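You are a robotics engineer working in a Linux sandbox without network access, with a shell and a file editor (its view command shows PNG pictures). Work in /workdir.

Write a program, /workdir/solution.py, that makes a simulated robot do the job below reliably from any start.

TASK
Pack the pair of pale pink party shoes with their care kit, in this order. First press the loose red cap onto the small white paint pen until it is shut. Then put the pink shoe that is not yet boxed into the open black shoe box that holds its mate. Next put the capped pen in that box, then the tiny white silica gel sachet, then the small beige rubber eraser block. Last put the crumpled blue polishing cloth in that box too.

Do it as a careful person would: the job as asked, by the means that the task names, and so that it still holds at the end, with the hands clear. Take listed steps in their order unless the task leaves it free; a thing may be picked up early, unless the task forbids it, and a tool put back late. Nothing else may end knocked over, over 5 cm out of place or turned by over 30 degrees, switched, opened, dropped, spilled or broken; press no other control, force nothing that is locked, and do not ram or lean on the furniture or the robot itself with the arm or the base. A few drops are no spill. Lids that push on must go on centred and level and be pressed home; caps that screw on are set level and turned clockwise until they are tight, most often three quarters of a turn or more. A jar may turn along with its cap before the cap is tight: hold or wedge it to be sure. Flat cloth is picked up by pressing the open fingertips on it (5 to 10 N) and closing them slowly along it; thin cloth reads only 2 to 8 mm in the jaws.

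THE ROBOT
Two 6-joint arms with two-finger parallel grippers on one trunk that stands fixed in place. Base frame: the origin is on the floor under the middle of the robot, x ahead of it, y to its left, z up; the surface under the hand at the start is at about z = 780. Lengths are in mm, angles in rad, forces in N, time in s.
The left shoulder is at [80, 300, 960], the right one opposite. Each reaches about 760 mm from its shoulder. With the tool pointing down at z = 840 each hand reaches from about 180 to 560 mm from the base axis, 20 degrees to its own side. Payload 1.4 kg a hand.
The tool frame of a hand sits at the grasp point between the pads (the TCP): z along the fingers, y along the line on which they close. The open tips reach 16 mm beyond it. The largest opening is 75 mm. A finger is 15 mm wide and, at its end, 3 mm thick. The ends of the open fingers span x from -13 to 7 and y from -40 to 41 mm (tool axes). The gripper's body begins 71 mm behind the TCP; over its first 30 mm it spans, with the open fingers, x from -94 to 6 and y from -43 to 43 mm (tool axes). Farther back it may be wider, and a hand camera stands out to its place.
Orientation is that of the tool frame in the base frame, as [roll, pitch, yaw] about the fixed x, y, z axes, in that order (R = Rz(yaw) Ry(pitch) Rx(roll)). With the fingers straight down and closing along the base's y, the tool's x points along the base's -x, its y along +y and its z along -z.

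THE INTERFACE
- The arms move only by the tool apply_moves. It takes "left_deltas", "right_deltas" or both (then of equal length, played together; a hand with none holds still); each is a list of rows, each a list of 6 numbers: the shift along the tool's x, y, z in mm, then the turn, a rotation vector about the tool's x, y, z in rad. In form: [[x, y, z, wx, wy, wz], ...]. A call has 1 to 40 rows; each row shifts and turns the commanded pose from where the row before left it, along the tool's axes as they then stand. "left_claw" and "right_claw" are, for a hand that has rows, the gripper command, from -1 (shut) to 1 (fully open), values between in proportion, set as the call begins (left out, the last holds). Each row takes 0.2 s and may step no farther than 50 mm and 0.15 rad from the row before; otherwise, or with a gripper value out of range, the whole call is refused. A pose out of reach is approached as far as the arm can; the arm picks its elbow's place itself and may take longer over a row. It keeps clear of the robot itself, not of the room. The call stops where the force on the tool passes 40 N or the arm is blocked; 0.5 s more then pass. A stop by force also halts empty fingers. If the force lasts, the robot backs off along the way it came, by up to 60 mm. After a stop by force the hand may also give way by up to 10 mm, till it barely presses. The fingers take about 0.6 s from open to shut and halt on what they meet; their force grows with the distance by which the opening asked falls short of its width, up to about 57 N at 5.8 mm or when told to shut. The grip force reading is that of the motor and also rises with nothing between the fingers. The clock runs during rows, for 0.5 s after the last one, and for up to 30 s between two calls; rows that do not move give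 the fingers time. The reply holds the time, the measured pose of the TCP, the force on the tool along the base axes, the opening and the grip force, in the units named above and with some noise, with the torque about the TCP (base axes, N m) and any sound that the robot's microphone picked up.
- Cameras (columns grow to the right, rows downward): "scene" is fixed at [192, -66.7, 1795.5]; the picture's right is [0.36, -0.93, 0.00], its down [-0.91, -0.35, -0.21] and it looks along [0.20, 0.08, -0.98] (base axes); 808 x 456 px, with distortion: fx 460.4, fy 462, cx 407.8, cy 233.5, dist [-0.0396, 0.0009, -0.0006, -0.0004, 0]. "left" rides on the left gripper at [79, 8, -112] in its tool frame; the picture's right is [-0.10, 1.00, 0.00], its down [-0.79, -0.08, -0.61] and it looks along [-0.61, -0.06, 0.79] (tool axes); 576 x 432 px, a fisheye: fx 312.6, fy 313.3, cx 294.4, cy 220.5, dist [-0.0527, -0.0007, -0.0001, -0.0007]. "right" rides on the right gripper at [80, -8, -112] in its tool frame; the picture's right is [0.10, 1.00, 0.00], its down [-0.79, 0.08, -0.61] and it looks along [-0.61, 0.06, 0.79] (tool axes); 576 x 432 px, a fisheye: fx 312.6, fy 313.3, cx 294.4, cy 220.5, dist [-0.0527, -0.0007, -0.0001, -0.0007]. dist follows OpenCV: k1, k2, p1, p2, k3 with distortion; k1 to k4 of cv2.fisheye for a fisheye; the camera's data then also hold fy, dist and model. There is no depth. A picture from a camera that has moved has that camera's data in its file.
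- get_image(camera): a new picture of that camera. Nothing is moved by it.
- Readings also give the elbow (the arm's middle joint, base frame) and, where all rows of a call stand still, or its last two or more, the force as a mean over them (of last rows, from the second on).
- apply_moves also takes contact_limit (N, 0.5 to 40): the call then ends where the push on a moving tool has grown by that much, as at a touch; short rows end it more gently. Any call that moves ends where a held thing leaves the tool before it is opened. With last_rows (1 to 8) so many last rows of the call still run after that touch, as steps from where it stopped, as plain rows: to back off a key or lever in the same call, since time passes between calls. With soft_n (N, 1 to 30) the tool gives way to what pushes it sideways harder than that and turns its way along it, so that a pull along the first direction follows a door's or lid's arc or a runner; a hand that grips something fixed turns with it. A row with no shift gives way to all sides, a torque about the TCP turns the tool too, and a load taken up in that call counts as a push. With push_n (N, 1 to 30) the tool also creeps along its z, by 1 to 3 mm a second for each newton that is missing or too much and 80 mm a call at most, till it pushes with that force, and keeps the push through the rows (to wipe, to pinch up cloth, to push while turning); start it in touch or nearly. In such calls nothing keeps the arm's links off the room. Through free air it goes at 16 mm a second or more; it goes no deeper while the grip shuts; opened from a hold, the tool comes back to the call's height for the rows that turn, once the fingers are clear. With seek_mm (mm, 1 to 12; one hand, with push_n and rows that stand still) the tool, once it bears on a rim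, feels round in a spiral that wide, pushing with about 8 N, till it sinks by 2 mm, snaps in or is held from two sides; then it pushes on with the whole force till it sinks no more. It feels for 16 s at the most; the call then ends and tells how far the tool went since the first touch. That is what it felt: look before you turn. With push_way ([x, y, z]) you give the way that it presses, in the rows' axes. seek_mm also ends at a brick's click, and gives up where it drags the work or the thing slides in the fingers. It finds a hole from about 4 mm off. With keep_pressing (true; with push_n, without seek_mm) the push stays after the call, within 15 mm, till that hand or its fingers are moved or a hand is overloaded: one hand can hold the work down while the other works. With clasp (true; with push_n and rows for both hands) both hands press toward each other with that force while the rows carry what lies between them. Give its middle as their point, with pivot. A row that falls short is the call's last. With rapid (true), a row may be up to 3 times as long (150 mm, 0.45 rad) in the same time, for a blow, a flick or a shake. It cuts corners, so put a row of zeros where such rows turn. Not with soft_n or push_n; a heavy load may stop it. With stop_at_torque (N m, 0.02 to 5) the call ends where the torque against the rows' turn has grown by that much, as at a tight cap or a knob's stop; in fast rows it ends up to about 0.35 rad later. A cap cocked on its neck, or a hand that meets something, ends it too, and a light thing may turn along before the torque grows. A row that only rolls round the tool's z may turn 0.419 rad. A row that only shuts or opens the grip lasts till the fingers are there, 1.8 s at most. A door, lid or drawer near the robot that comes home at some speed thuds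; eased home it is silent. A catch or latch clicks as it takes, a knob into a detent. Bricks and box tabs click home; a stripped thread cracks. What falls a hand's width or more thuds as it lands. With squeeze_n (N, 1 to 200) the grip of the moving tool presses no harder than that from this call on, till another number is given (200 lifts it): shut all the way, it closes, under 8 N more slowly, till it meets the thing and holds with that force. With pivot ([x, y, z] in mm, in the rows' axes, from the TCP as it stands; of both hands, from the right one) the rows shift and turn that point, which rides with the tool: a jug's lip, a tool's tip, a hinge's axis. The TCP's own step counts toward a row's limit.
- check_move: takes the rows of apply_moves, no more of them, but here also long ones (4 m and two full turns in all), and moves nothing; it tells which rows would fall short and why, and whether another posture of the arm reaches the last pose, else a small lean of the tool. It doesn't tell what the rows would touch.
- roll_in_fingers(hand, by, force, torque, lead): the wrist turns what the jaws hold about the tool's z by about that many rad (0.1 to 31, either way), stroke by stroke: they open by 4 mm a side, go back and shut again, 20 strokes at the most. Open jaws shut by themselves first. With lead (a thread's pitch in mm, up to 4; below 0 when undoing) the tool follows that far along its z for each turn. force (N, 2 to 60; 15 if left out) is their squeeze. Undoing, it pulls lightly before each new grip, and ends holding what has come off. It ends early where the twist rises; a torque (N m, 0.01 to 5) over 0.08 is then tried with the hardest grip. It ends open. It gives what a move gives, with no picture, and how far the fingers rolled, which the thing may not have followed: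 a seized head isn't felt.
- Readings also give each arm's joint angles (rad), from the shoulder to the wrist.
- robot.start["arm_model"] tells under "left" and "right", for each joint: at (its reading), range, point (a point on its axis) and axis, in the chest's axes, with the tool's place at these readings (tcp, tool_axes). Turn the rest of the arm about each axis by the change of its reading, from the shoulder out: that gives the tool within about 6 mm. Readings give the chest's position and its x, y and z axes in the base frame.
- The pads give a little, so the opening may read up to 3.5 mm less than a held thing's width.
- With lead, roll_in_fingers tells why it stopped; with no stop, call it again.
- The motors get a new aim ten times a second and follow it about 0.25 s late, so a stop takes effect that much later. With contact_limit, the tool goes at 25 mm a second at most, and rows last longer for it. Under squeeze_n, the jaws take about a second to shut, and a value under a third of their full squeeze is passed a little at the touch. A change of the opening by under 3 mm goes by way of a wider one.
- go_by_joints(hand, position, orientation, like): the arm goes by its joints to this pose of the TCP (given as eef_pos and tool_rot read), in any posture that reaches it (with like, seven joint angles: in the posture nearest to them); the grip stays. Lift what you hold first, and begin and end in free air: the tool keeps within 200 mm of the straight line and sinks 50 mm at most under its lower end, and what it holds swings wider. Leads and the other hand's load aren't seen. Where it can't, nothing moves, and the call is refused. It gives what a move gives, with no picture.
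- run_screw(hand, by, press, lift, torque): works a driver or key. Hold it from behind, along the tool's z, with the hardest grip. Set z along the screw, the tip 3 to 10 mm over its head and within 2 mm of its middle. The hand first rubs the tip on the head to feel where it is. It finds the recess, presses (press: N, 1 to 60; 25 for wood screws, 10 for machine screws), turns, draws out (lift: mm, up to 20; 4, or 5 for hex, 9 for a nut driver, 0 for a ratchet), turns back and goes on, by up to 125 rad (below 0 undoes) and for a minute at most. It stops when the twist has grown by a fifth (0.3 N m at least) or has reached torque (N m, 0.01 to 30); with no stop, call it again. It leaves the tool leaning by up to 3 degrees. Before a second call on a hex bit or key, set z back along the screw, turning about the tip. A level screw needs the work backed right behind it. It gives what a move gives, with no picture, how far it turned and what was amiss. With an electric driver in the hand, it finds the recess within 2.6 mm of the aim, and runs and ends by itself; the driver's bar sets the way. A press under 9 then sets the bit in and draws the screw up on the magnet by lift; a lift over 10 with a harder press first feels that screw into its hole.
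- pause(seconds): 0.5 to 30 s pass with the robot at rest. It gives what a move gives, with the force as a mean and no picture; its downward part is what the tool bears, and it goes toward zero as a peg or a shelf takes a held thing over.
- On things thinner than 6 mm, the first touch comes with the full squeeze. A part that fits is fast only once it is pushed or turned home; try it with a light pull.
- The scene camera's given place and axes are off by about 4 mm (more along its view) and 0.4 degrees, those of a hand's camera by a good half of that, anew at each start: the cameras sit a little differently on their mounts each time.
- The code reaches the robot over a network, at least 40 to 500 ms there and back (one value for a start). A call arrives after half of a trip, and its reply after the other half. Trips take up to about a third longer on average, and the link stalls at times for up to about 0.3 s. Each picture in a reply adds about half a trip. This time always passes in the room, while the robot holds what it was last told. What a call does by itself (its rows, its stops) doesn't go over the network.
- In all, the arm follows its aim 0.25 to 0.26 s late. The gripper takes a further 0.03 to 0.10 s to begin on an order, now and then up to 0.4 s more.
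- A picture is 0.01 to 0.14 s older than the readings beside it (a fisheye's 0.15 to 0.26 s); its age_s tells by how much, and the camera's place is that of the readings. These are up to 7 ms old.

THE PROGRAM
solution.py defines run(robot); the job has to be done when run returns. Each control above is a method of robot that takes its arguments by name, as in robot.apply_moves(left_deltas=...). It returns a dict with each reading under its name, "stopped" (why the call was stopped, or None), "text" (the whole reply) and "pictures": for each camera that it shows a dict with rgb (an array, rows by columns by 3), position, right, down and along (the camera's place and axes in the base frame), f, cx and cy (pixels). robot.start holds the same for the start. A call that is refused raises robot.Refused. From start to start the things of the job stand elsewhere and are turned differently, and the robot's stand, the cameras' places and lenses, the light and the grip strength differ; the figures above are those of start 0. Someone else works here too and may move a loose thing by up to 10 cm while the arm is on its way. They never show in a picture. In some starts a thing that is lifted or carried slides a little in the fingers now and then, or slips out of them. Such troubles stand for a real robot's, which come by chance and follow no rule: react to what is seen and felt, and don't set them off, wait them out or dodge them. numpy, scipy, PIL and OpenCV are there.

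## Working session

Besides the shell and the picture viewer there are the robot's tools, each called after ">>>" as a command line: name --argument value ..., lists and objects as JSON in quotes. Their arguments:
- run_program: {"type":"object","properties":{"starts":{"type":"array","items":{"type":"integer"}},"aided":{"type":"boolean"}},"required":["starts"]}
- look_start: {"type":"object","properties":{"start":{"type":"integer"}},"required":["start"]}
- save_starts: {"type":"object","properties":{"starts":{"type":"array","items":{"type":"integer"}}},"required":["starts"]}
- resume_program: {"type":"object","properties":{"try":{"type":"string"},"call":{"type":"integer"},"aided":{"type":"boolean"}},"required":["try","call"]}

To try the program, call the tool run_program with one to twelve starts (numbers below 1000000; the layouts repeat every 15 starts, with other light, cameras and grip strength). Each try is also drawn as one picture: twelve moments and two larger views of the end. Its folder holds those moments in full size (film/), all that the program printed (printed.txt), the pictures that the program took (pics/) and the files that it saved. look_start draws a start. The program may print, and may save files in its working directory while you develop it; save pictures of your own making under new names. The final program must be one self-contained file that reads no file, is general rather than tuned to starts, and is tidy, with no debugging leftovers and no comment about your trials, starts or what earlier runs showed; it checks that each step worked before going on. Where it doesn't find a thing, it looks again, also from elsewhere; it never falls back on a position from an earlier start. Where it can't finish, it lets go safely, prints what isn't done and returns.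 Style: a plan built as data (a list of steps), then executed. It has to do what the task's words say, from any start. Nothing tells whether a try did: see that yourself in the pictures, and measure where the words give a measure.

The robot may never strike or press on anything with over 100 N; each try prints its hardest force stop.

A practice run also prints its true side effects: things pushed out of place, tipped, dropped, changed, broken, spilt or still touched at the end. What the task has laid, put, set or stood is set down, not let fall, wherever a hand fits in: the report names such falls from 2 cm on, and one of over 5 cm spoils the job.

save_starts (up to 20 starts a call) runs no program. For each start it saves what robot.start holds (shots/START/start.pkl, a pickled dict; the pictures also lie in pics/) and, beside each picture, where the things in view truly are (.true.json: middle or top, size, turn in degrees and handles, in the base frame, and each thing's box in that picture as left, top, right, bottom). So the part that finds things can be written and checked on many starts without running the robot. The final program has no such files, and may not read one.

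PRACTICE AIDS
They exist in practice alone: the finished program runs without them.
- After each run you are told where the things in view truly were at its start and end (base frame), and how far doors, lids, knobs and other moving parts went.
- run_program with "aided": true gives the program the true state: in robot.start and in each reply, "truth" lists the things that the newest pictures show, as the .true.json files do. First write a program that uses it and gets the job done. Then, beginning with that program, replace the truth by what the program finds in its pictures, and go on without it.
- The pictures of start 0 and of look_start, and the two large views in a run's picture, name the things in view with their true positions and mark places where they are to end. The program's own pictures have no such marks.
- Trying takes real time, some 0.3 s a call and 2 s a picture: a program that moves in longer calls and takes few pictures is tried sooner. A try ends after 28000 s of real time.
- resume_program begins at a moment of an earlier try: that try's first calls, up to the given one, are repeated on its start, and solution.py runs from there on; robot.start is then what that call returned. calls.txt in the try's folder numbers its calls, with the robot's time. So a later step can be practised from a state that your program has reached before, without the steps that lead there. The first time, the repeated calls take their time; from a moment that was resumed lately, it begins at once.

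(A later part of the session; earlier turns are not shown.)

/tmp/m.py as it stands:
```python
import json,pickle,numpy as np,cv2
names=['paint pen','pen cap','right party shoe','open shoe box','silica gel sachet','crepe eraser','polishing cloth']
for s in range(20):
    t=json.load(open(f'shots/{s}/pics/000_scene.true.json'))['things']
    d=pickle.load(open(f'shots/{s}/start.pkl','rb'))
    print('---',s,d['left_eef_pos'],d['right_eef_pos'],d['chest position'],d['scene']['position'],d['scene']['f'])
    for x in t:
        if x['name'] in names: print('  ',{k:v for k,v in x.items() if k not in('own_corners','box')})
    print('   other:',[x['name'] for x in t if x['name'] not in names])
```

```bash
cd /workdir; sed -i "s/d\['scene'\]/d['pictures']['scene']/g" /tmp/m.py; python3 /tmp/m.py
```

```text
--- 0 [397.3, 299.3, 885.9] [397.2, -300.6, 884.5] [0.2, -0.0, 960.0] [ 192.   -66.7 1795.5] 460.4
   {'name': 'paint pen', 'centre': [345.0, 188.0, 786.0], 'size': [12.0, 12.0, 91.0], 'yaw': -88.0, 'tilt': 90, 'foot_top_z': [779.0, 793.0]}
   {'name': 'right party shoe', 'centre': [340.0, -188.0, 834.0], 'size': [76.0, 247.0, 108.0], 'yaw': 95.0, 'tilt': 0, 'foot_top_z': [780.0, 888.0]}
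   {'name': 'open shoe box', 'top': [411.0, -7.0, 783.0], 'size': [166.0, 279.0], 'yaw': -92.0}
   {'name': 'silica gel sachet', 'centre': [542.0, 241.0, 781.0], 'size': [23.0, 46.0, 3.0], 'yaw': 73.0, 'tilt': 0, 'foot_top_z': [780.0, 783.0]}
   {'name': 'crepe eraser', 'centre': [508.0, 179.0, 788.0], 'size': [56.0, 40.0, 16.0], 'yaw': -18.0, 'tilt': 0, 'foot_top_z': [780.0, 796.0]}
   {'name': 'polishing cloth', 'centre': [700.0, -157.0, 788.0], 'corners': [[763.0, -151.0, 799.0], [702.0, -78.0, 803.0], [617.0, -189.0, 781.0], [664.0, -202.0, 791.0]], 'top_z': 810.0, 'lies_open': 0.94}
   {'name': 'pen cap', 'centre': [310.0, 171.0, 796.0], 'size': [16.0, 14.0, 32.0], 'yaw': -90.0, 'tilt': 0, 'foot_top_z': [780.0, 812.0]}
   other: ['shoe brush', 'pink right shoe ankle chain', 'worn insole', 'short end of the ankle strap', 'ankle strap', 'suede brush', 'foam half insole', 'hollow toe form', 'shoe box lid']
--- 1 [397.1, 299.3, 885.3] [393.4, -299.7, 884.4] [0.1, 0.1, 959.9] [ 222.6  -40.5 1836. ] 444.3
   {'name': 'paint pen', 'centre': [345.0, 138.0, 786.0], 'size': [12.0, 12.0, 91.0], 'yaw': -88.0, 'tilt': 90, 'foot_top_z': [779.0, 793.0]}
   {'name': 'right party shoe', 'centre': [365.0, -221.0, 834.0], 'size': [76.0, 247.0, 108.0], 'yaw': -103.0, 'tilt': 0, 'foot_top_z': [780.0, 888.0]}
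   {'name': 'open shoe box', 'top': [411.0, -57.0, 783.0], 'size': [166.0, 279.0], 'yaw': -92.0}
   {'name': 'silica gel sachet', 'centre': [495.0, 233.0, 781.0], 'size': [23.0, 46.0, 3.0], 'yaw': -103.0, 'tilt': 0, 'foot_top_z': [780.0, 783.0]}
   {'name': 'crepe eraser', 'centre': [462.0, 158.0, 788.0], 'size': [56.0, 40.0, 16.0], 'yaw': -18.0, 'tilt': 0, 'foot_top_z': [780.0, 796.0]}
   {'name': 'polishing cloth', 'centre': [700.0, -207.0, 788.0], 'corners': [[763.0, -201.0, 799.0], [702.0, -128.0, 803.0], [617.0, -239.0, 781.0], [664.0, -252.0, 791.0]], 'top_z': 810.0, 'lies_open': 0.94}
   other: ['shoe brush', 'hollow toe form', 'ankle strap', 'pink right shoe ankle chain', 'foam half insole', 'worn insole', 'short end of the ankle strap', 'suede brush', 'pink left shoe ankle chain', 'ankle strap']
--- 2 [399.3, 299.0, 885.5] [398.2, -302.8, 884.4] [-0.0, -0.0, 959.9] [ 476.3  -60.  1850.6] 425.5
   {'name': 'paint pen', 'centre': [395.0, 138.0, 786.0], 'size': [12.0, 12.0, 91.0], 'yaw': -88.0, 'tilt': 90, 'foot_top_z': [779.0, 793.0]}
   {'name': 'right party shoe', 'centre': [415.0, -221.0, 834.0], 'size': [76.0, 247.0, 108.0], 'yaw': -103.0, 'tilt': 0, 'foot_top_z': [780.0, 888.0]}
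   {'name': 'open shoe box', 'top': [461.0, -57.0, 783.0], 'size': [166.0, 279.0], 'yaw': -92.0}
   {'name': 'silica gel sachet', 'centre': [571.0, 245.0, 781.0], 'size': [23.0, 46.0, 3.0], 'yaw': 101.0, 'tilt': 0, 'foot_top_z': [780.0, 783.0]}
   {'name': 'crepe eraser', 'centre': [559.0, 140.0, 788.0], 'size': [56.0, 40.0, 16.0], 'yaw': 178.0, 'tilt': 0, 'foot_top_z': [780.0, 796.0]}
   {'name': 'polishing cloth', 'centre': [750.0, -207.0, 788.0], 'corners': [[813.0, -201.0, 799.0], [752.0, -128.0, 803.0], [667.0, -239.0, 781.0], [714.0, -252.0, 791.0]], 'top_z': 810.0, 'lies_open': 0.94}
   other: ['ankle strap', 'shoe brush', 'hollow toe form', 'pink right shoe ankle chain', 'short end of the ankle strap', 'worn insole', 'foam half insole', 'pink left shoe ankle chain', 'ankle strap', 'shoe box lid']
--- 3 [393.4, 300.1, 887.8] [397.3, -299.7, 884.4] [0.0, 0.0, 959.8] [ -65.3   26.7 2103. ] 598.5
   {'name': 'paint pen', 'centre': [345.0, 138.0, 786.0], 'size': [12.0, 12.0, 91.0], 'yaw': -88.0, 'tilt': 90, 'foot_top_z': [779.0, 793.0]}
   {'name': 'right party shoe', 'centre': [340.0, -239.0, 834.0], 'size': [76.0, 247.0, 108.0], 'yaw': 89.0, 'tilt': 0, 'foot_top_z': [780.0, 888.0]}
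   {'name': 'open shoe box', 'top': [411.0, -57.0, 783.0], 'size': [166.0, 279.0], 'yaw': -92.0}
   {'name': 'silica gel sachet', 'centre': [571.0, 179.0, 781.0], 'size': [23.0, 46.0, 3.0], 'yaw': -51.0, 'tilt': 0, 'foot_top_z': [780.0, 783.0]}
   {'name': 'crepe eraser', 'centre': [521.0, 106.0, 788.0], 'size': [56.0, 40.0, 16.0], 'yaw': -49.0, 'tilt': 0, 'foot_top_z': [780.0, 796.0]}
   {'name': 'polishing cloth', 'centre': [700.0, -207.0, 788.0], 'corners': [[763.0, -201.0, 799.0], [702.0, -128.0, 803.0], [617.0, -239.0, 781.0], [664.0, -252.0, 791.0]], 'top_z': 810.0, 'lies_open': 0.94}
   other: ['short end of the ankle strap', 'pink right shoe ankle chain', 'ankle strap', 'shoe brush', 'foam half insole', 'worn insole', 'hollow toe form', 'suede brush', 'pink left shoe ankle chain', 'ankle strap']
--- 4 [397.9, 299.6, 884.5] [399.5, -299.4, 884.3] [0.0, -0.1, 960.1] [ 507.3 -194.5 1820.7] 366.1
   {'name': 'paint pen', 'centre': [345.0, 138.0, 786.0], 'size': [12.0, 12.0, 91.0], 'yaw': -88.0, 'tilt': 90, 'foot_top_z': [779.0, 793.0]}
   {'name': 'right party shoe', 'centre': [379.0, -220.0, 834.0], 'size': [76.0, 247.0, 108.0], 'yaw': -98.0, 'tilt': 0, 'foot_top_z': [780.0, 888.0]}
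   {'name': 'open shoe box', 'top': [411.0, -57.0, 783.0], 'size': [166.0, 279.0], 'yaw': -92.0}
   {'name': 'silica gel sachet', 'centre': [512.0, 283.0, 781.0], 'size': [23.0, 46.0, 3.0], 'yaw': -104.0, 'tilt': 0, 'foot_top_z': [780.0, 783.0]}
   {'name': 'crepe eraser', 'centre': [487.0, 166.0, 788.0], 'size': [56.0, 40.0, 16.0], 'yaw': -4.0, 'tilt': 0, 'foot_top_z': [780.0, 796.0]}
   {'name': 'polishing cloth', 'centre': [700.0, -207.0, 788.0], 'corners': [[763.0, -201.0, 799.0], [702.0, -128.0, 803.0], [617.0, -239.0, 781.0], [664.0, -252.0, 791.0]], 'top_z': 810.0, 'lies_open': 0.94}
   other: ['shoe brush', 'hollow toe form', 'pink right shoe ankle chain', 'foam half insole', 'worn insole', 'ankle strap', 'short end of the ankle strap', 'suede brush', 'pink left shoe ankle chain', 'ankle strap']
--- 5 [397.4, 300.3, 885.8] [397.9, -301.2, 884.8] [-0.1, 0.0, 959.9] [ 314.9 -132.5 1832.4] 402.0
   {'name': 'paint pen', 'centre': [345.0, 188.0, 786.0], 'size': [12.0, 12.0, 91.0], 'yaw': -88.0, 'tilt': 90, 'foot_top_z': [779.0, 793.0]}
   {'name': 'right party shoe', 'centre': [350.0, -193.0, 834.0], 'size': [76.0, 247.0, 108.0], 'yaw': 92.0, 'tilt': 0, 'foot_top_z': [780.0, 888.0]}
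   {'name': 'open shoe box', 'top': [411.0, -7.0, 783.0], 'size': [166.0, 279.0], 'yaw': -92.0}
   {'name': 'silica gel sachet', 'centre': [573.0, 326.0, 781.0], 'size': [23.0, 46.0, 3.0], 'yaw': -2.0, 'tilt': 0, 'foot_top_z': [780.0, 783.0]}
   {'name': 'crepe eraser', 'centre': [447.0, 190.0, 788.0], 'size': [56.0, 40.0, 16.0], 'yaw': 50.0, 'tilt': 0, 'foot_top_z': [780.0, 796.0]}
   {'name': 'polishing cloth', 'centre': [700.0, -157.0, 788.0], 'corners': [[763.0, -151.0, 799.0], [702.0, -78.0, 803.0], [617.0, -189.0, 781.0], [664.0, -202.0, 791.0]], 'top_z': 810.0, 'lies_open': 0.94}
   {'name': 'pen cap', 'centre': [310.0, 171.0, 796.0], 'size': [16.0, 14.0, 32.0], 'yaw': -90.0, 'tilt': 0, 'foot_top_z': [780.0, 812.0]}
   other: ['shoe brush', 'pink right shoe ankle chain', 'short end of the ankle strap', 'worn insole', 'ankle strap', 'suede brush', 'foam half insole', 'hollow toe form', 'shoe box lid']
--- 6 [399.5, 296.9, 891.3] [398.5, -302.7, 884.3] [-0.1, -0.2, 959.9] [ 203.1   94.2 1828.5] 390.3
   {'name': 'paint pen', 'centre': [345.0, 138.0, 786.0], 'size': [12.0, 12.0, 91.0], 'yaw': -88.0, 'tilt': 90, 'foot_top_z': [779.0, 793.0]}
   {'name': 'right party shoe', 'centre': [399.0, -249.0, 836.0], 'size': [76.0, 247.0, 108.0], 'yaw': 88.0, 'tilt': 2, 'foot_top_z': [778.0, 894.0]}
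   {'name': 'open shoe box', 'top': [411.0, -57.0, 783.0], 'size': [166.0, 279.0], 'yaw': -92.0}
   {'name': 'silica gel sachet', 'centre': [328.0, 201.0, 781.0], 'size': [23.0, 46.0, 3.0], 'yaw': 96.0, 'tilt': 0, 'foot_top_z': [780.0, 783.0]}
   {'name': 'crepe eraser', 'centre': [378.0, 83.0, 788.0], 'size': [56.0, 40.0, 16.0], 'yaw': 160.0, 'tilt': 0, 'foot_top_z': [780.0, 796.0]}
   {'name': 'polishing cloth', 'centre': [700.0, -207.0, 788.0], 'corners': [[763.0, -201.0, 799.0], [702.0, -128.0, 803.0], [617.0, -239.0, 781.0], [664.0, -252.0, 791.0]], 'top_z': 810.0, 'lies_open': 0.94}
   other: ['pink right shoe ankle chain', 'short end of the ankle strap', 'shoe brush', 'hollow toe form', 'ankle strap', 'worn insole', 'foam half insole', 'suede brush', 'pink left shoe ankle chain', 'ankle strap']
--- 7 [399.3, 297.0, 886.0] [397.7, -298.6, 884.8] [-0.0, 0.0, 960.1] [ 173.1  107.3 1808.9] 413.2
   {'name': 'paint pen', 'centre': [345.0, 138.0, 786.0], 'size': [12.0, 12.0, 91.0], 'yaw': -88.0, 'tilt': 90, 'foot_top_z': [779.0, 793.0]}
   {'name': 'right party shoe', 'centre': [369.0, -230.0, 834.0], 'size': [76.0, 247.0, 108.0], 'yaw': 82.0, 'tilt': 0, 'foot_top_z': [780.0, 888.0]}
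   {'name': 'open shoe box', 'top': [411.0, -57.0, 783.0], 'size': [166.0, 279.0], 'yaw': -92.0}
   {'name': 'silica gel sachet', 'centre': [383.0, 185.0, 781.0], 'size': [23.0, 46.0, 3.0], 'yaw': 132.0, 'tilt': 0, 'foot_top_z': [780.0, 783.0]}
   {'name': 'crepe eraser', 'centre': [478.0, 100.0, 788.0], 'size': [56.0, 40.0, 16.0], 'yaw': -18.0, 'tilt': 0, 'foot_top_z': [780.0, 796.0]}
   {'name': 'polishing cloth', 'centre': [700.0, -207.0, 788.0], 'corners': [[763.0, -201.0, 799.0], [702.0, -128.0, 803.0], [617.0, -239.0, 781.0], [664.0, -252.0, 791.0]], 'top_z': 810.0, 'lies_open': 0.94}
   other: ['pink right shoe ankle chain', 'short end of the ankle strap', 'ankle strap', 'shoe brush', 'foam half insole', 'hollow toe form', 'worn insole', 'suede brush', 'pink left shoe ankle chain', 'ankle strap']
--- 8 [398.5, 303.2, 885.4] [396.3, -302.6, 884.3] [-0.0, -0.2, 960.1] [ 260.5  -28.6 1835.5] 517.3
   {'name': 'paint pen', 'centre': [345.0, 138.0, 786.0], 'size': [12.0, 12.0, 91.0], 'yaw': -88.0, 'tilt': 90, 'foot_top_z': [779.0, 793.0]}
   {'name': 'right party shoe', 'centre': [398.0, -223.0, 834.0], 'size': [76.0, 247.0, 108.0], 'yaw': 99.0, 'tilt': 0, 'foot_top_z': [780.0, 888.0]}
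   {'name': 'open shoe box', 'top': [411.0, -57.0, 783.0], 'size': [166.0, 279.0], 'yaw': -92.0}
   {'name': 'silica gel sachet', 'centre': [425.0, 220.0, 781.0], 'size': [23.0, 46.0, 3.0], 'yaw': -134.0, 'tilt': 0, 'foot_top_z': [780.0, 783.0]}
   {'name': 'crepe eraser', 'centre': [490.0, 133.0, 788.0], 'size': [56.0, 40.0, 16.0], 'yaw': -27.0, 'tilt': 0, 'foot_top_z': [780.0, 796.0]}
   {'name': 'polishing cloth', 'centre': [700.0, -207.0, 788.0], 'corners': [[763.0, -201.0, 799.0], [702.0, -128.0, 803.0], [617.0, -239.0, 781.0], [664.0, -252.0, 791.0]], 'top_z': 810.0, 'lies_open': 0.94}
   other: ['pink right shoe ankle chain', 'shoe brush', 'hollow toe form', 'short end of the ankle strap', 'ankle strap', 'foam half insole', 'worn insole', 'suede brush', 'pink left shoe ankle chain', 'shoe box lid']
--- 9 [399.6, 299.5, 885.2] [398.8, -303.1, 884.7] [0.0, -0.0, 959.9] [ 314.6  150.2 1818.6] 480.3
   {'name': 'paint pen', 'centre': [345.0, 188.0, 786.0], 'size': [12.0, 12.0, 91.0], 'yaw': -88.0, 'tilt': 90, 'foot_top_z': [779.0, 793.0]}
   {'name': 'right party shoe', 'centre': [344.0, -153.0, 834.0], 'size': [76.0, 247.0, 108.0], 'yaw': 88.0, 'tilt': 0, 'foot_top_z': [780.0, 888.0]}
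   {'name': 'open shoe box', 'top': [411.0, -7.0, 783.0], 'size': [166.0, 279.0], 'yaw': -92.0}
   {'name': 'silica gel sachet', 'centre': [585.0, 283.0, 781.0], 'size': [23.0, 46.0, 3.0], 'yaw': -39.0, 'tilt': 0, 'foot_top_z': [780.0, 783.0]}
   {'name': 'crepe eraser', 'centre': [525.0, 199.0, 788.0], 'size': [56.0, 40.0, 16.0], 'yaw': -23.0, 'tilt': 0, 'foot_top_z': [780.0, 796.0]}
   {'name': 'polishing cloth', 'centre': [700.0, -157.0, 788.0], 'corners': [[763.0, -151.0, 799.0], [702.0, -78.0, 803.0], [617.0, -189.0, 781.0], [664.0, -202.0, 791.0]], 'top_z': 810.0, 'lies_open': 0.94}
   {'name': 'pen cap', 'centre': [310.0, 171.0, 796.0], 'size': [16.0, 14.0, 32.0], 'yaw': -90.0, 'tilt': 0, 'foot_top_z': [780.0, 812.0]}
   other: ['shoe brush', 'worn insole', 'pink right shoe ankle chain', 'short end of the ankle strap', 'suede brush', 'foam half insole', 'ankle strap', 'hollow toe form', 'shoe box lid']
--- 10 [396.7, 301.7, 885.7] [398.4, -301.3, 884.6] [-0.0, -0.0, 960.1] [ 237.3  -33.9 1830.9] 462.4
   {'name': 'paint pen', 'centre': [345.0, 138.0, 786.0], 'size': [12.0, 12.0, 91.0], 'yaw': -88.0, 'tilt': 90, 'foot_top_z': [779.0, 793.0]}
   {'name': 'right party shoe', 'centre': [407.0, -213.0, 834.0], 'size': [76.0, 247.0, 108.0], 'yaw': -84.0, 'tilt': 0, 'foot_top_z': [780.0, 888.0]}
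   {'name': 'open shoe box', 'top': [411.0, -57.0, 783.0], 'size': [166.0, 279.0], 'yaw': -92.0}
   {'name': 'silica gel sachet', 'centre': [549.0, 229.0, 781.0], 'size': [23.0, 46.0, 3.0], 'yaw': -67.0, 'tilt': 0, 'foot_top_z': [780.0, 783.0]}
   {'name': 'crepe eraser', 'centre': [547.0, 154.0, 788.0], 'size': [56.0, 40.0, 16.0], 'yaw': 103.0, 'tilt': 0, 'foot_top_z': [780.0, 796.0]}
   {'name': 'polishing cloth', 'centre': [700.0, -207.0, 788.0], 'corners': [[763.0, -201.0, 799.0], [702.0, -128.0, 803.0], [617.0, -239.0, 781.0], [664.0, -252.0, 791.0]], 'top_z': 810.0, 'lies_open': 0.94}
   other: ['ankle strap', 'shoe brush', 'short end of the ankle strap', 'pink right shoe ankle chain', 'foam half insole', 'hollow toe form', 'worn insole', 'suede brush', 'pink left shoe ankle chain', 'ankle strap']
--- 11 [398.1, 298.7, 885.5] [394.0, -299.2, 884.5] [0.1, 0.0, 960.1] [ 238.    -4.8 1831.4] 472.8
   {'name': 'paint pen', 'centre': [345.0, 138.0, 786.0], 'size': [12.0, 12.0, 91.0], 'yaw': -88.0, 'tilt': 90, 'foot_top_z': [779.0, 793.0]}
   {'name': 'right party shoe', 'centre': [355.0, -232.0, 834.0], 'size': [76.0, 247.0, 108.0], 'yaw': 89.0, 'tilt': 0, 'foot_top_z': [780.0, 888.0]}
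   {'name': 'open shoe box', 'top': [411.0, -57.0, 783.0], 'size': [166.0, 279.0], 'yaw': -92.0}
   {'name': 'silica gel sachet', 'centre': [354.0, 234.0, 781.0], 'size': [23.0, 46.0, 3.0], 'yaw': 17.0, 'tilt': 0, 'foot_top_z': [780.0, 783.0]}
   {'name': 'crepe eraser', 'centre': [397.0, 86.0, 788.0], 'size': [56.0, 40.0, 16.0], 'yaw': -17.0, 'tilt': 0, 'foot_top_z': [780.0, 796.0]}
   {'name': 'polishing cloth', 'centre': [700.0, -207.0, 788.0], 'corners': [[763.0, -201.0, 799.0], [702.0, -128.0, 803.0], [617.0, -239.0, 781.0], [664.0, -252.0, 791.0]], 'top_z': 810.0, 'lies_open': 0.94}
   other: ['pink right shoe ankle chain', 'short end of the ankle strap', 'ankle strap', 'shoe brush', 'foam half insole', 'hollow toe form', 'worn insole', 'suede brush', 'pink left shoe ankle chain', 'ankle strap']
--- 12 [399.9, 300.5, 885.9] [397.8, -300.5, 884.5] [-0.0, -0.0, 960.2] [ 638.1 -192.3 1797.6] 427.8
   {'name': 'paint pen', 'centre': [345.0, 138.0, 786.0], 'size': [12.0, 12.0, 91.0], 'yaw': -88.0, 'tilt': 90, 'foot_top_z': [779.0, 793.0]}
   {'name': 'right party shoe', 'centre': [365.0, -221.0, 834.0], 'size': [76.0, 247.0, 108.0], 'yaw': -103.0, 'tilt': 0, 'foot_top_z': [780.0, 888.0]}
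   {'name': 'open shoe box', 'top': [411.0, -57.0, 783.0], 'size': [166.0, 279.0], 'yaw': -92.0}
   {'name': 'silica gel sachet', 'centre': [476.0, 290.0, 781.0], 'size': [23.0, 46.0, 3.0], 'yaw': 101.0, 'tilt': 0, 'foot_top_z': [780.0, 783.0]}
   {'name': 'crepe eraser', 'centre': [518.0, 121.0, 788.0], 'size': [56.0, 40.0, 16.0], 'yaw': 138.0, 'tilt': 0, 'foot_top_z': [780.0, 796.0]}
   {'name': 'polishing cloth', 'centre': [700.0, -207.0, 788.0], 'corners': [[763.0, -201.0, 799.0], [702.0, -128.0, 803.0], [617.0, -239.0, 781.0], [664.0, -252.0, 791.0]], 'top_z': 810.0, 'lies_open': 0.94}
   other: ['shoe brush', 'hollow toe form', 'ankle strap', 'foam half insole', 'pink right shoe ankle chain', 'worn insole', 'short end of the ankle strap', 'suede brush', 'pink left shoe ankle chain', 'ankle strap']
--- 13 [399.4, 300.1, 885.2] [399.3, -299.6, 884.5] [-0.0, 0.1, 960.1] [ 231.3   39.  1845.2] 359.3
   {'name': 'paint pen', 'centre': [345.0, 138.0, 786.0], 'size': [12.0, 12.0, 91.0], 'yaw': -88.0, 'tilt': 90, 'foot_top_z': [779.0, 793.0]}
   {'name': 'right party shoe', 'centre': [351.0, -222.0, 834.0], 'size': [76.0, 247.0, 108.0], 'yaw': -92.0, 'tilt': 0, 'foot_top_z': [780.0, 888.0]}
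   {'name': 'open shoe box', 'top': [411.0, -57.0, 783.0], 'size': [166.0, 279.0], 'yaw': -92.0}
   {'name': 'silica gel sachet', 'centre': [344.0, 271.0, 781.0], 'size': [23.0, 46.0, 3.0], 'yaw': -95.0, 'tilt': 0, 'foot_top_z': [780.0, 783.0]}
   {'name': 'crepe eraser', 'centre': [464.0, 98.0, 788.0], 'size': [56.0, 40.0, 16.0], 'yaw': -57.0, 'tilt': 0, 'foot_top_z': [780.0, 796.0]}
   {'name': 'polishing cloth', 'centre': [700.0, -207.0, 788.0], 'corners': [[763.0, -201.0, 799.0], [702.0, -128.0, 803.0], [617.0, -239.0, 781.0], [664.0, -252.0, 791.0]], 'top_z': 810.0, 'lies_open': 0.94}
   other: ['shoe brush', 'hollow toe form', 'ankle strap', 'foam half insole', 'worn insole', 'pink right shoe ankle chain', 'short end of the ankle strap', 'suede brush', 'pink left shoe ankle chain', 'ankle strap']
--- 14 [398.0, 299.8, 885.6] [398.0, -299.5, 884.8] [-0.0, 0.1, 959.9] [ 673.5  -29.2 1819.1] 423.4
   {'name': 'paint pen', 'centre': [345.0, 138.0, 786.0], 'size': [12.0, 12.0, 91.0], 'yaw': -88.0, 'tilt': 90, 'foot_top_z': [779.0, 793.0]}
   {'name': 'right party shoe', 'centre': [365.0, -221.0, 834.0], 'size': [76.0, 247.0, 108.0], 'yaw': -103.0, 'tilt': 0, 'foot_top_z': [780.0, 888.0]}
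   {'name': 'open shoe box', 'top': [411.0, -57.0, 783.0], 'size': [166.0, 279.0], 'yaw': -92.0}
   {'name': 'silica gel sachet', 'centre': [517.0, 333.0, 781.0], 'size': [23.0, 46.0, 3.0], 'yaw': 97.0, 'tilt': 0, 'foot_top_z': [780.0, 783.0]}
   {'name': 'crepe eraser', 'centre': [443.0, 103.0, 788.0], 'size': [56.0, 40.0, 16.0], 'yaw': -49.0, 'tilt': 0, 'foot_top_z': [780.0, 796.0]}
   {'name': 'polishing cloth', 'centre': [700.0, -207.0, 788.0], 'corners': [[763.0, -201.0, 799.0], [702.0, -128.0, 803.0], [617.0, -239.0, 781.0], [664.0, -252.0, 791.0]], 'top_z': 810.0, 'lies_open': 0.94}
   other: ['hollow toe form', 'shoe brush', 'ankle strap', 'foam half insole', 'pink right shoe ankle chain', 'worn insole', 'short end of the ankle strap', 'suede brush', 'pink left shoe ankle chain', 'ankle strap']
--- 15 [397.5, 303.6, 885.5] [397.3, -299.9, 884.2] [0.0, 0.0, 960.0] [ 245.7  111.  1804.5] 419.2
   {'name': 'paint pen', 'centre': [345.0, 188.0, 786.0], 'size': [12.0, 12.0, 91.0], 'yaw': -88.0, 'tilt': 90, 'foot_top_z': [779.0, 793.0]}
   {'name': 'right party shoe', 'centre': [340.0, -188.0, 834.0], 'size': [76.0, 247.0, 108.0], 'yaw': 95.0, 'tilt': 0, 'foot_top_z': [780.0, 888.0]}
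   {'name': 'open shoe box', 'top': [411.0, -7.0, 783.0], 'size': [166.0, 279.0], 'yaw': -92.0}
   {'name': 'silica gel sachet', 'centre': [542.0, 241.0, 781.0], 'size': [23.0, 46.0, 3.0], 'yaw': 73.0, 'tilt': 0, 'foot_top_z': [780.0, 783.0]}
   {'name': 'crepe eraser', 'centre': [508.0, 179.0, 788.0], 'size': [56.0, 40.0, 16.0], 'yaw': -18.0, 'tilt': 0, 'foot_top_z': [780.0, 796.0]}
   {'name': 'polishing cloth', 'centre': [700.0, -157.0, 788.0], 'corners': [[763.0, -151.0, 799.0], [702.0, -78.0, 803.0], [617.0, -189.0, 781.0], [664.0, -202.0, 791.0]], 'top_z': 810.0, 'lies_open': 0.94}
   {'name': 'pen cap', 'centre': [310.0, 171.0, 796.0], 'size': [16.0, 14.0, 32.0], 'yaw': -90.0, 'tilt': 0, 'foot_top_z': [780.0, 812.0]}
   other: ['shoe brush', 'pink right shoe ankle chain', 'worn insole', 'short end of the ankle strap', 'ankle strap', 'suede brush', 'foam half insole', 'hollow toe form', 'shoe box lid']
--- 16 [397.1, 299.3, 884.9] [396.1, -302.8, 884.4] [-0.2, -0.0, 960.1] [ 209.6 -118.4 1825.2] 424.2
   {'name': 'paint pen', 'centre': [345.0, 138.0, 786.0], 'size': [12.0, 12.0, 91.0], 'yaw': -88.0, 'tilt': 90, 'foot_top_z': [779.0, 793.0]}
   {'name': 'right party shoe', 'centre': [365.0, -221.0, 834.0], 'size': [76.0, 247.0, 108.0], 'yaw': -103.0, 'tilt': 0, 'foot_top_z': [780.0, 888.0]}
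   {'name': 'open shoe box', 'top': [411.0, -57.0, 783.0], 'size': [166.0, 279.0], 'yaw': -92.0}
   {'name': 'silica gel sachet', 'centre': [495.0, 233.0, 781.0], 'size': [23.0, 46.0, 3.0], 'yaw': -103.0, 'tilt': 0, 'foot_top_z': [780.0, 783.0]}
   {'name': 'crepe eraser', 'centre': [462.0, 158.0, 788.0], 'size': [56.0, 40.0, 16.0], 'yaw': -18.0, 'tilt': 0, 'foot_top_z': [780.0, 796.0]}
   {'name': 'polishing cloth', 'centre': [700.0, -207.0, 788.0], 'corners': [[763.0, -201.0, 799.0], [702.0, -128.0, 803.0], [617.0, -239.0, 781.0], [664.0, -252.0, 791.0]], 'top_z': 810.0, 'lies_open': 0.94}
   other: ['shoe brush', 'hollow toe form', 'ankle strap', 'foam half insole', 'worn insole', 'pink right shoe ankle chain', 'short end of the ankle strap', 'suede brush', 'pink left shoe ankle chain', 'ankle strap']
--- 17 [399.0, 299.1, 886.0] [398.6, -298.8, 884.7] [-0.2, -0.0, 960.0] [ 293.2  -10.  1840.8] 440.9
   {'name': 'paint pen', 'centre': [395.0, 138.0, 786.0], 'size': [12.0, 12.0, 91.0], 'yaw': -88.0, 'tilt': 90, 'foot_top_z': [779.0, 793.0]}
   {'name': 'right party shoe', 'centre': [415.0, -221.0, 834.0], 'size': [76.0, 247.0, 108.0], 'yaw': -103.0, 'tilt': 0, 'foot_top_z': [780.0, 888.0]}
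   {'name': 'open shoe box', 'top': [461.0, -57.0, 783.0], 'size': [166.0, 279.0], 'yaw': -92.0}
   {'name': 'silica gel sachet', 'centre': [571.0, 245.0, 781.0], 'size': [23.0, 46.0, 3.0], 'yaw': 101.0, 'tilt': 0, 'foot_top_z': [780.0, 783.0]}
   {'name': 'crepe eraser', 'centre': [559.0, 140.0, 788.0], 'size': [56.0, 40.0, 16.0], 'yaw': 178.0, 'tilt': 0, 'foot_top_z': [780.0, 796.0]}
   {'name': 'polishing cloth', 'centre': [750.0, -207.0, 788.0], 'corners': [[813.0, -201.0, 799.0], [752.0, -128.0, 803.0], [667.0, -239.0, 781.0], [714.0, -252.0, 791.0]], 'top_z': 810.0, 'lies_open': 0.94}
   other: ['ankle strap', 'shoe brush', 'pink right shoe ankle chain', 'hollow toe form', 'short end of the ankle strap', 'worn insole', 'foam half insole', 'pink left shoe ankle chain', 'ankle strap', 'shoe box lid']
--- 18 [394.4, 298.5, 888.5] [397.2, -302.9, 884.4] [0.1, -0.0, 959.9] [ 130.6   37.9 1801.1] 420.8
   {'name': 'paint pen', 'centre': [345.0, 138.0, 786.0], 'size': [12.0, 12.0, 91.0], 'yaw': -88.0, 'tilt': 90, 'foot_top_z': [779.0, 793.0]}
   {'name': 'right party shoe', 'centre': [340.0, -239.0, 834.0], 'size': [76.0, 247.0, 108.0], 'yaw': 89.0, 'tilt': 0, 'foot_top_z': [780.0, 888.0]}
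   {'name': 'open shoe box', 'top': [411.0, -57.0, 783.0], 'size': [166.0, 279.0], 'yaw': -92.0}
   {'name': 'silica gel sachet', 'centre': [571.0, 179.0, 781.0], 'size': [23.0, 46.0, 3.0], 'yaw': -51.0, 'tilt': 0, 'foot_top_z': [780.0, 783.0]}
   {'name': 'crepe eraser', 'centre': [521.0, 106.0, 788.0], 'size': [56.0, 40.0, 16.0], 'yaw': -49.0, 'tilt': 0, 'foot_top_z': [780.0, 796.0]}
   {'name': 'polishing cloth', 'centre': [700.0, -207.0, 788.0], 'corners': [[763.0, -201.0, 799.0], [702.0, -128.0, 803.0], [617.0, -239.0, 781.0], [664.0, -252.0, 791.0]], 'top_z': 810.0, 'lies_open': 0.94}
   other: ['pink right shoe ankle chain', 'short end of the ankle strap', 'ankle strap', 'shoe brush', 'foam half insole', 'worn insole', 'hollow toe form', 'suede brush', 'pink left shoe ankle chain', 'ankle strap']
--- 19 [397.9, 299.3, 885.1] [399.9, -299.3, 884.3] [0.0, -0.1, 960.1] [ 425.4  -99.  1843.6] 442.4
   {'name': 'paint pen', 'centre': [345.0, 138.0, 786.0], 'size': [12.0, 12.0, 91.0], 'yaw': -88.0, 'tilt': 90, 'foot_top_z': [779.0, 793.0]}
   {'name': 'right party shoe', 'centre': [379.0, -220.0, 834.0], 'size': [76.0, 247.0, 108.0], 'yaw': -98.0, 'tilt': 0, 'foot_top_z': [780.0, 888.0]}
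   {'name': 'open shoe box', 'top': [411.0, -57.0, 783.0], 'size': [166.0, 279.0], 'yaw': -92.0}
   {'name': 'silica gel sachet', 'centre': [512.0, 283.0, 781.0], 'size': [23.0, 46.0, 3.0], 'yaw': -104.0, 'tilt': 0, 'foot_top_z': [780.0, 783.0]}
   {'name': 'crepe eraser', 'centre': [487.0, 166.0, 788.0], 'size': [56.0, 40.0, 16.0], 'yaw': -4.0, 'tilt': 0, 'foot_top_z': [780.0, 796.0]}
   {'name': 'polishing cloth', 'centre': [700.0, -207.0, 788.0], 'corners': [[763.0, -201.0, 799.0], [702.0, -128.0, 803.0], [617.0, -239.0, 781.0], [664.0, -252.0, 791.0]], 'top_z': 810.0, 'lies_open': 0.94}
   other: ['shoe brush', 'hollow toe form', 'pink right shoe ankle chain', 'foam half insole', 'worn insole', 'ankle strap', 'short end of the ankle strap', 'suede brush', 'pink left shoe ankle chain', 'ankle strap']
```

View /workdir/view/m0.png

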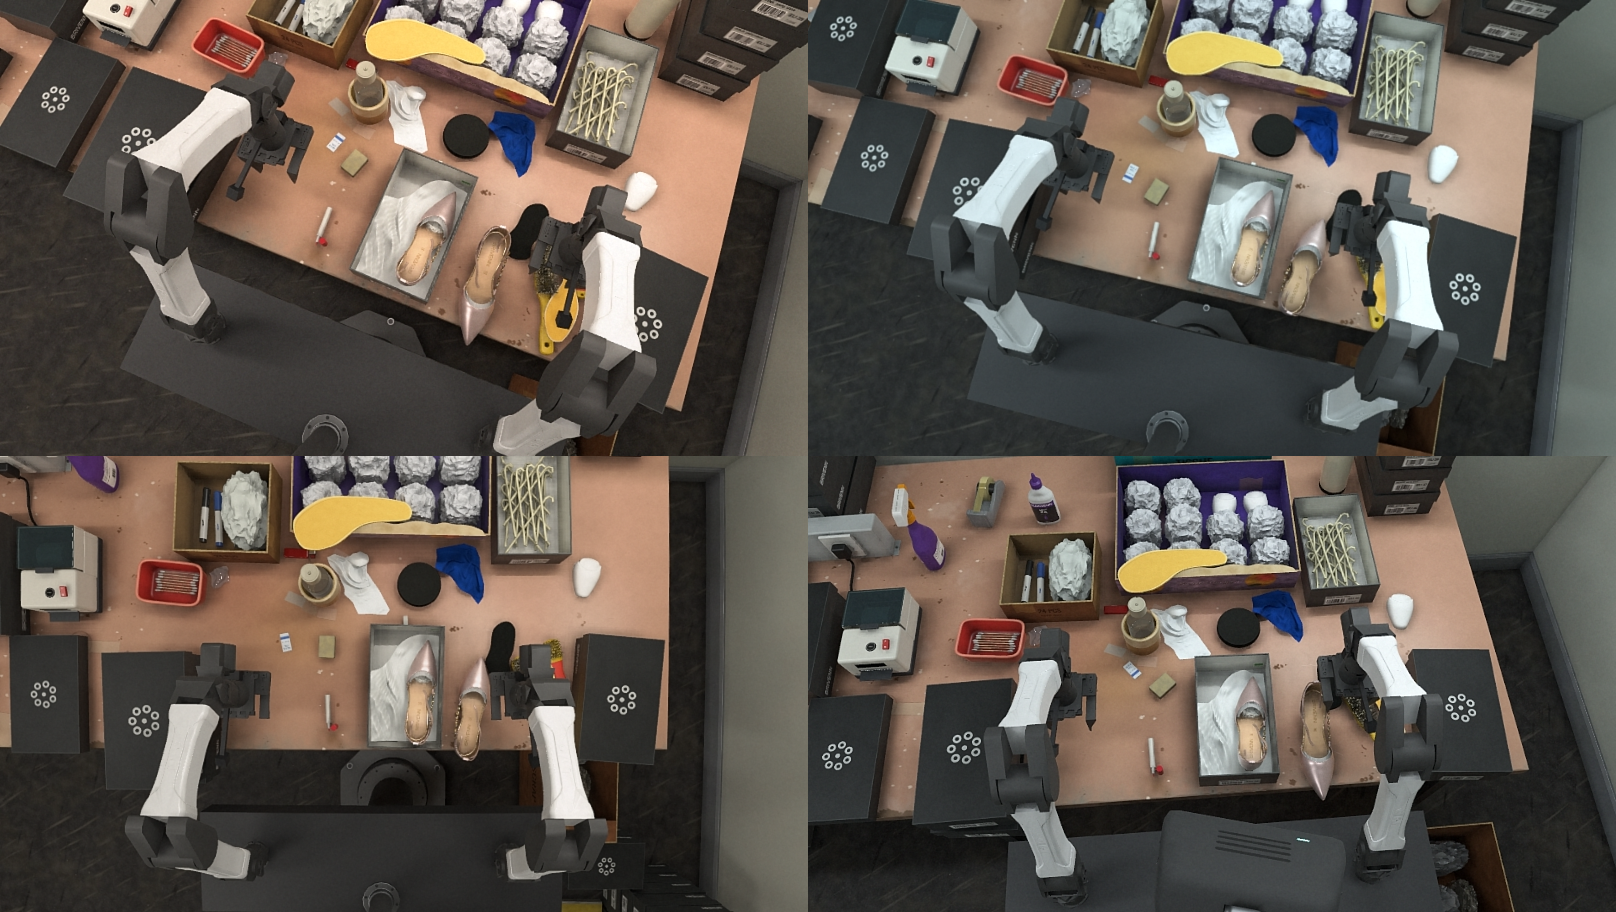

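```bash
cd /workdir; cat > geo.py <<'E'
import numpy as np, cv2, pickle, json
def project(cam,P):
    P=np.asarray(P,float).reshape(-1,3)
    R=np.array([cam['right'],cam['down'],cam['along']],float)
    q=(P-np.array(cam['position']))@R.T
    d=cam['dist']
    x=q[:,0]/q[:,2]; y=q[:,1]/q[:,2]
    if cam['model']=='fisheye':
        r=np.hypot(q[:,0],q[:,1]); th=np.arctan2(r,q[:,2])
        thd=th*(1+d[0]*th**2+d[1]*th**4+d[2]*th**6+d[3]*th**8)
        s=thd/np.maximum(r,1e-9); xd=q[:,0]*s; yd=q[:,1]*s
    else:
        r2=x*x+y*y; k=1+d[0]*r2+d[1]*r2**2+d[4]*r2**3
        xd=x*k+2*d[2]*x*y+d[3]*(r2+2*x*x); yd=y*k+d[2]*(r2+2*y*y)+2*d[3]*x*y
    return np.stack([cam['f']*xd+cam['cx'],cam['fy']*yd+cam['cy']],1)
def ortho(cam,x0,x1,y0,y1,z,res=1.0):
    xs=np.arange(x1,x0,-res); ys=np.arange(y1,y0,-res)
    X,Y=np.meshgrid(xs,ys,indexing='ij')
    uv=project(cam,np.stack([X,Y,np.full_like(X,z)],-1)).reshape(X.shape+(2,)).astype(np.float32)
    return cv2.remap(cam['rgb'],uv[...,0],uv[...,1],cv2.INTER_CUBIC)
def load(s): return pickle.load(open(f'/workdir/shots/{s}/start.pkl','rb'))
def truth(s,c='scene'): return {t['name']:t for t in json.load(open(f'/workdir/shots/{s}/pics/000_{c}.true.json'))['things']}
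E
python3 -c "
from geo import *
ims=[ortho(load(s)['pictures']['scene'],180.,880.,-450.,450.,780.,1.7)[...,::-1] for s in range(15)]
for k,(a,b) in enumerate([(0,9),(9,15)]):
    cv2.imwrite(f'view/o{k}.png',np.vstack([np.hstack(ims[i:i+3]) for i in range(a,b,3)]))
ims=[load(s)['pictures']['left']['rgb'][...,::-1] for s in (0,5,9,15)]
cv2.imwrite('view/l.png',np.vstack([np.hstack([cv2.resize(i[:160,60:260],None,fx=4,fy=4,interpolation=cv2.INTER_CUBIC) for i in ims[k:k+2]]) for k in (0,2)]))
"
```

```text
(no output)
```

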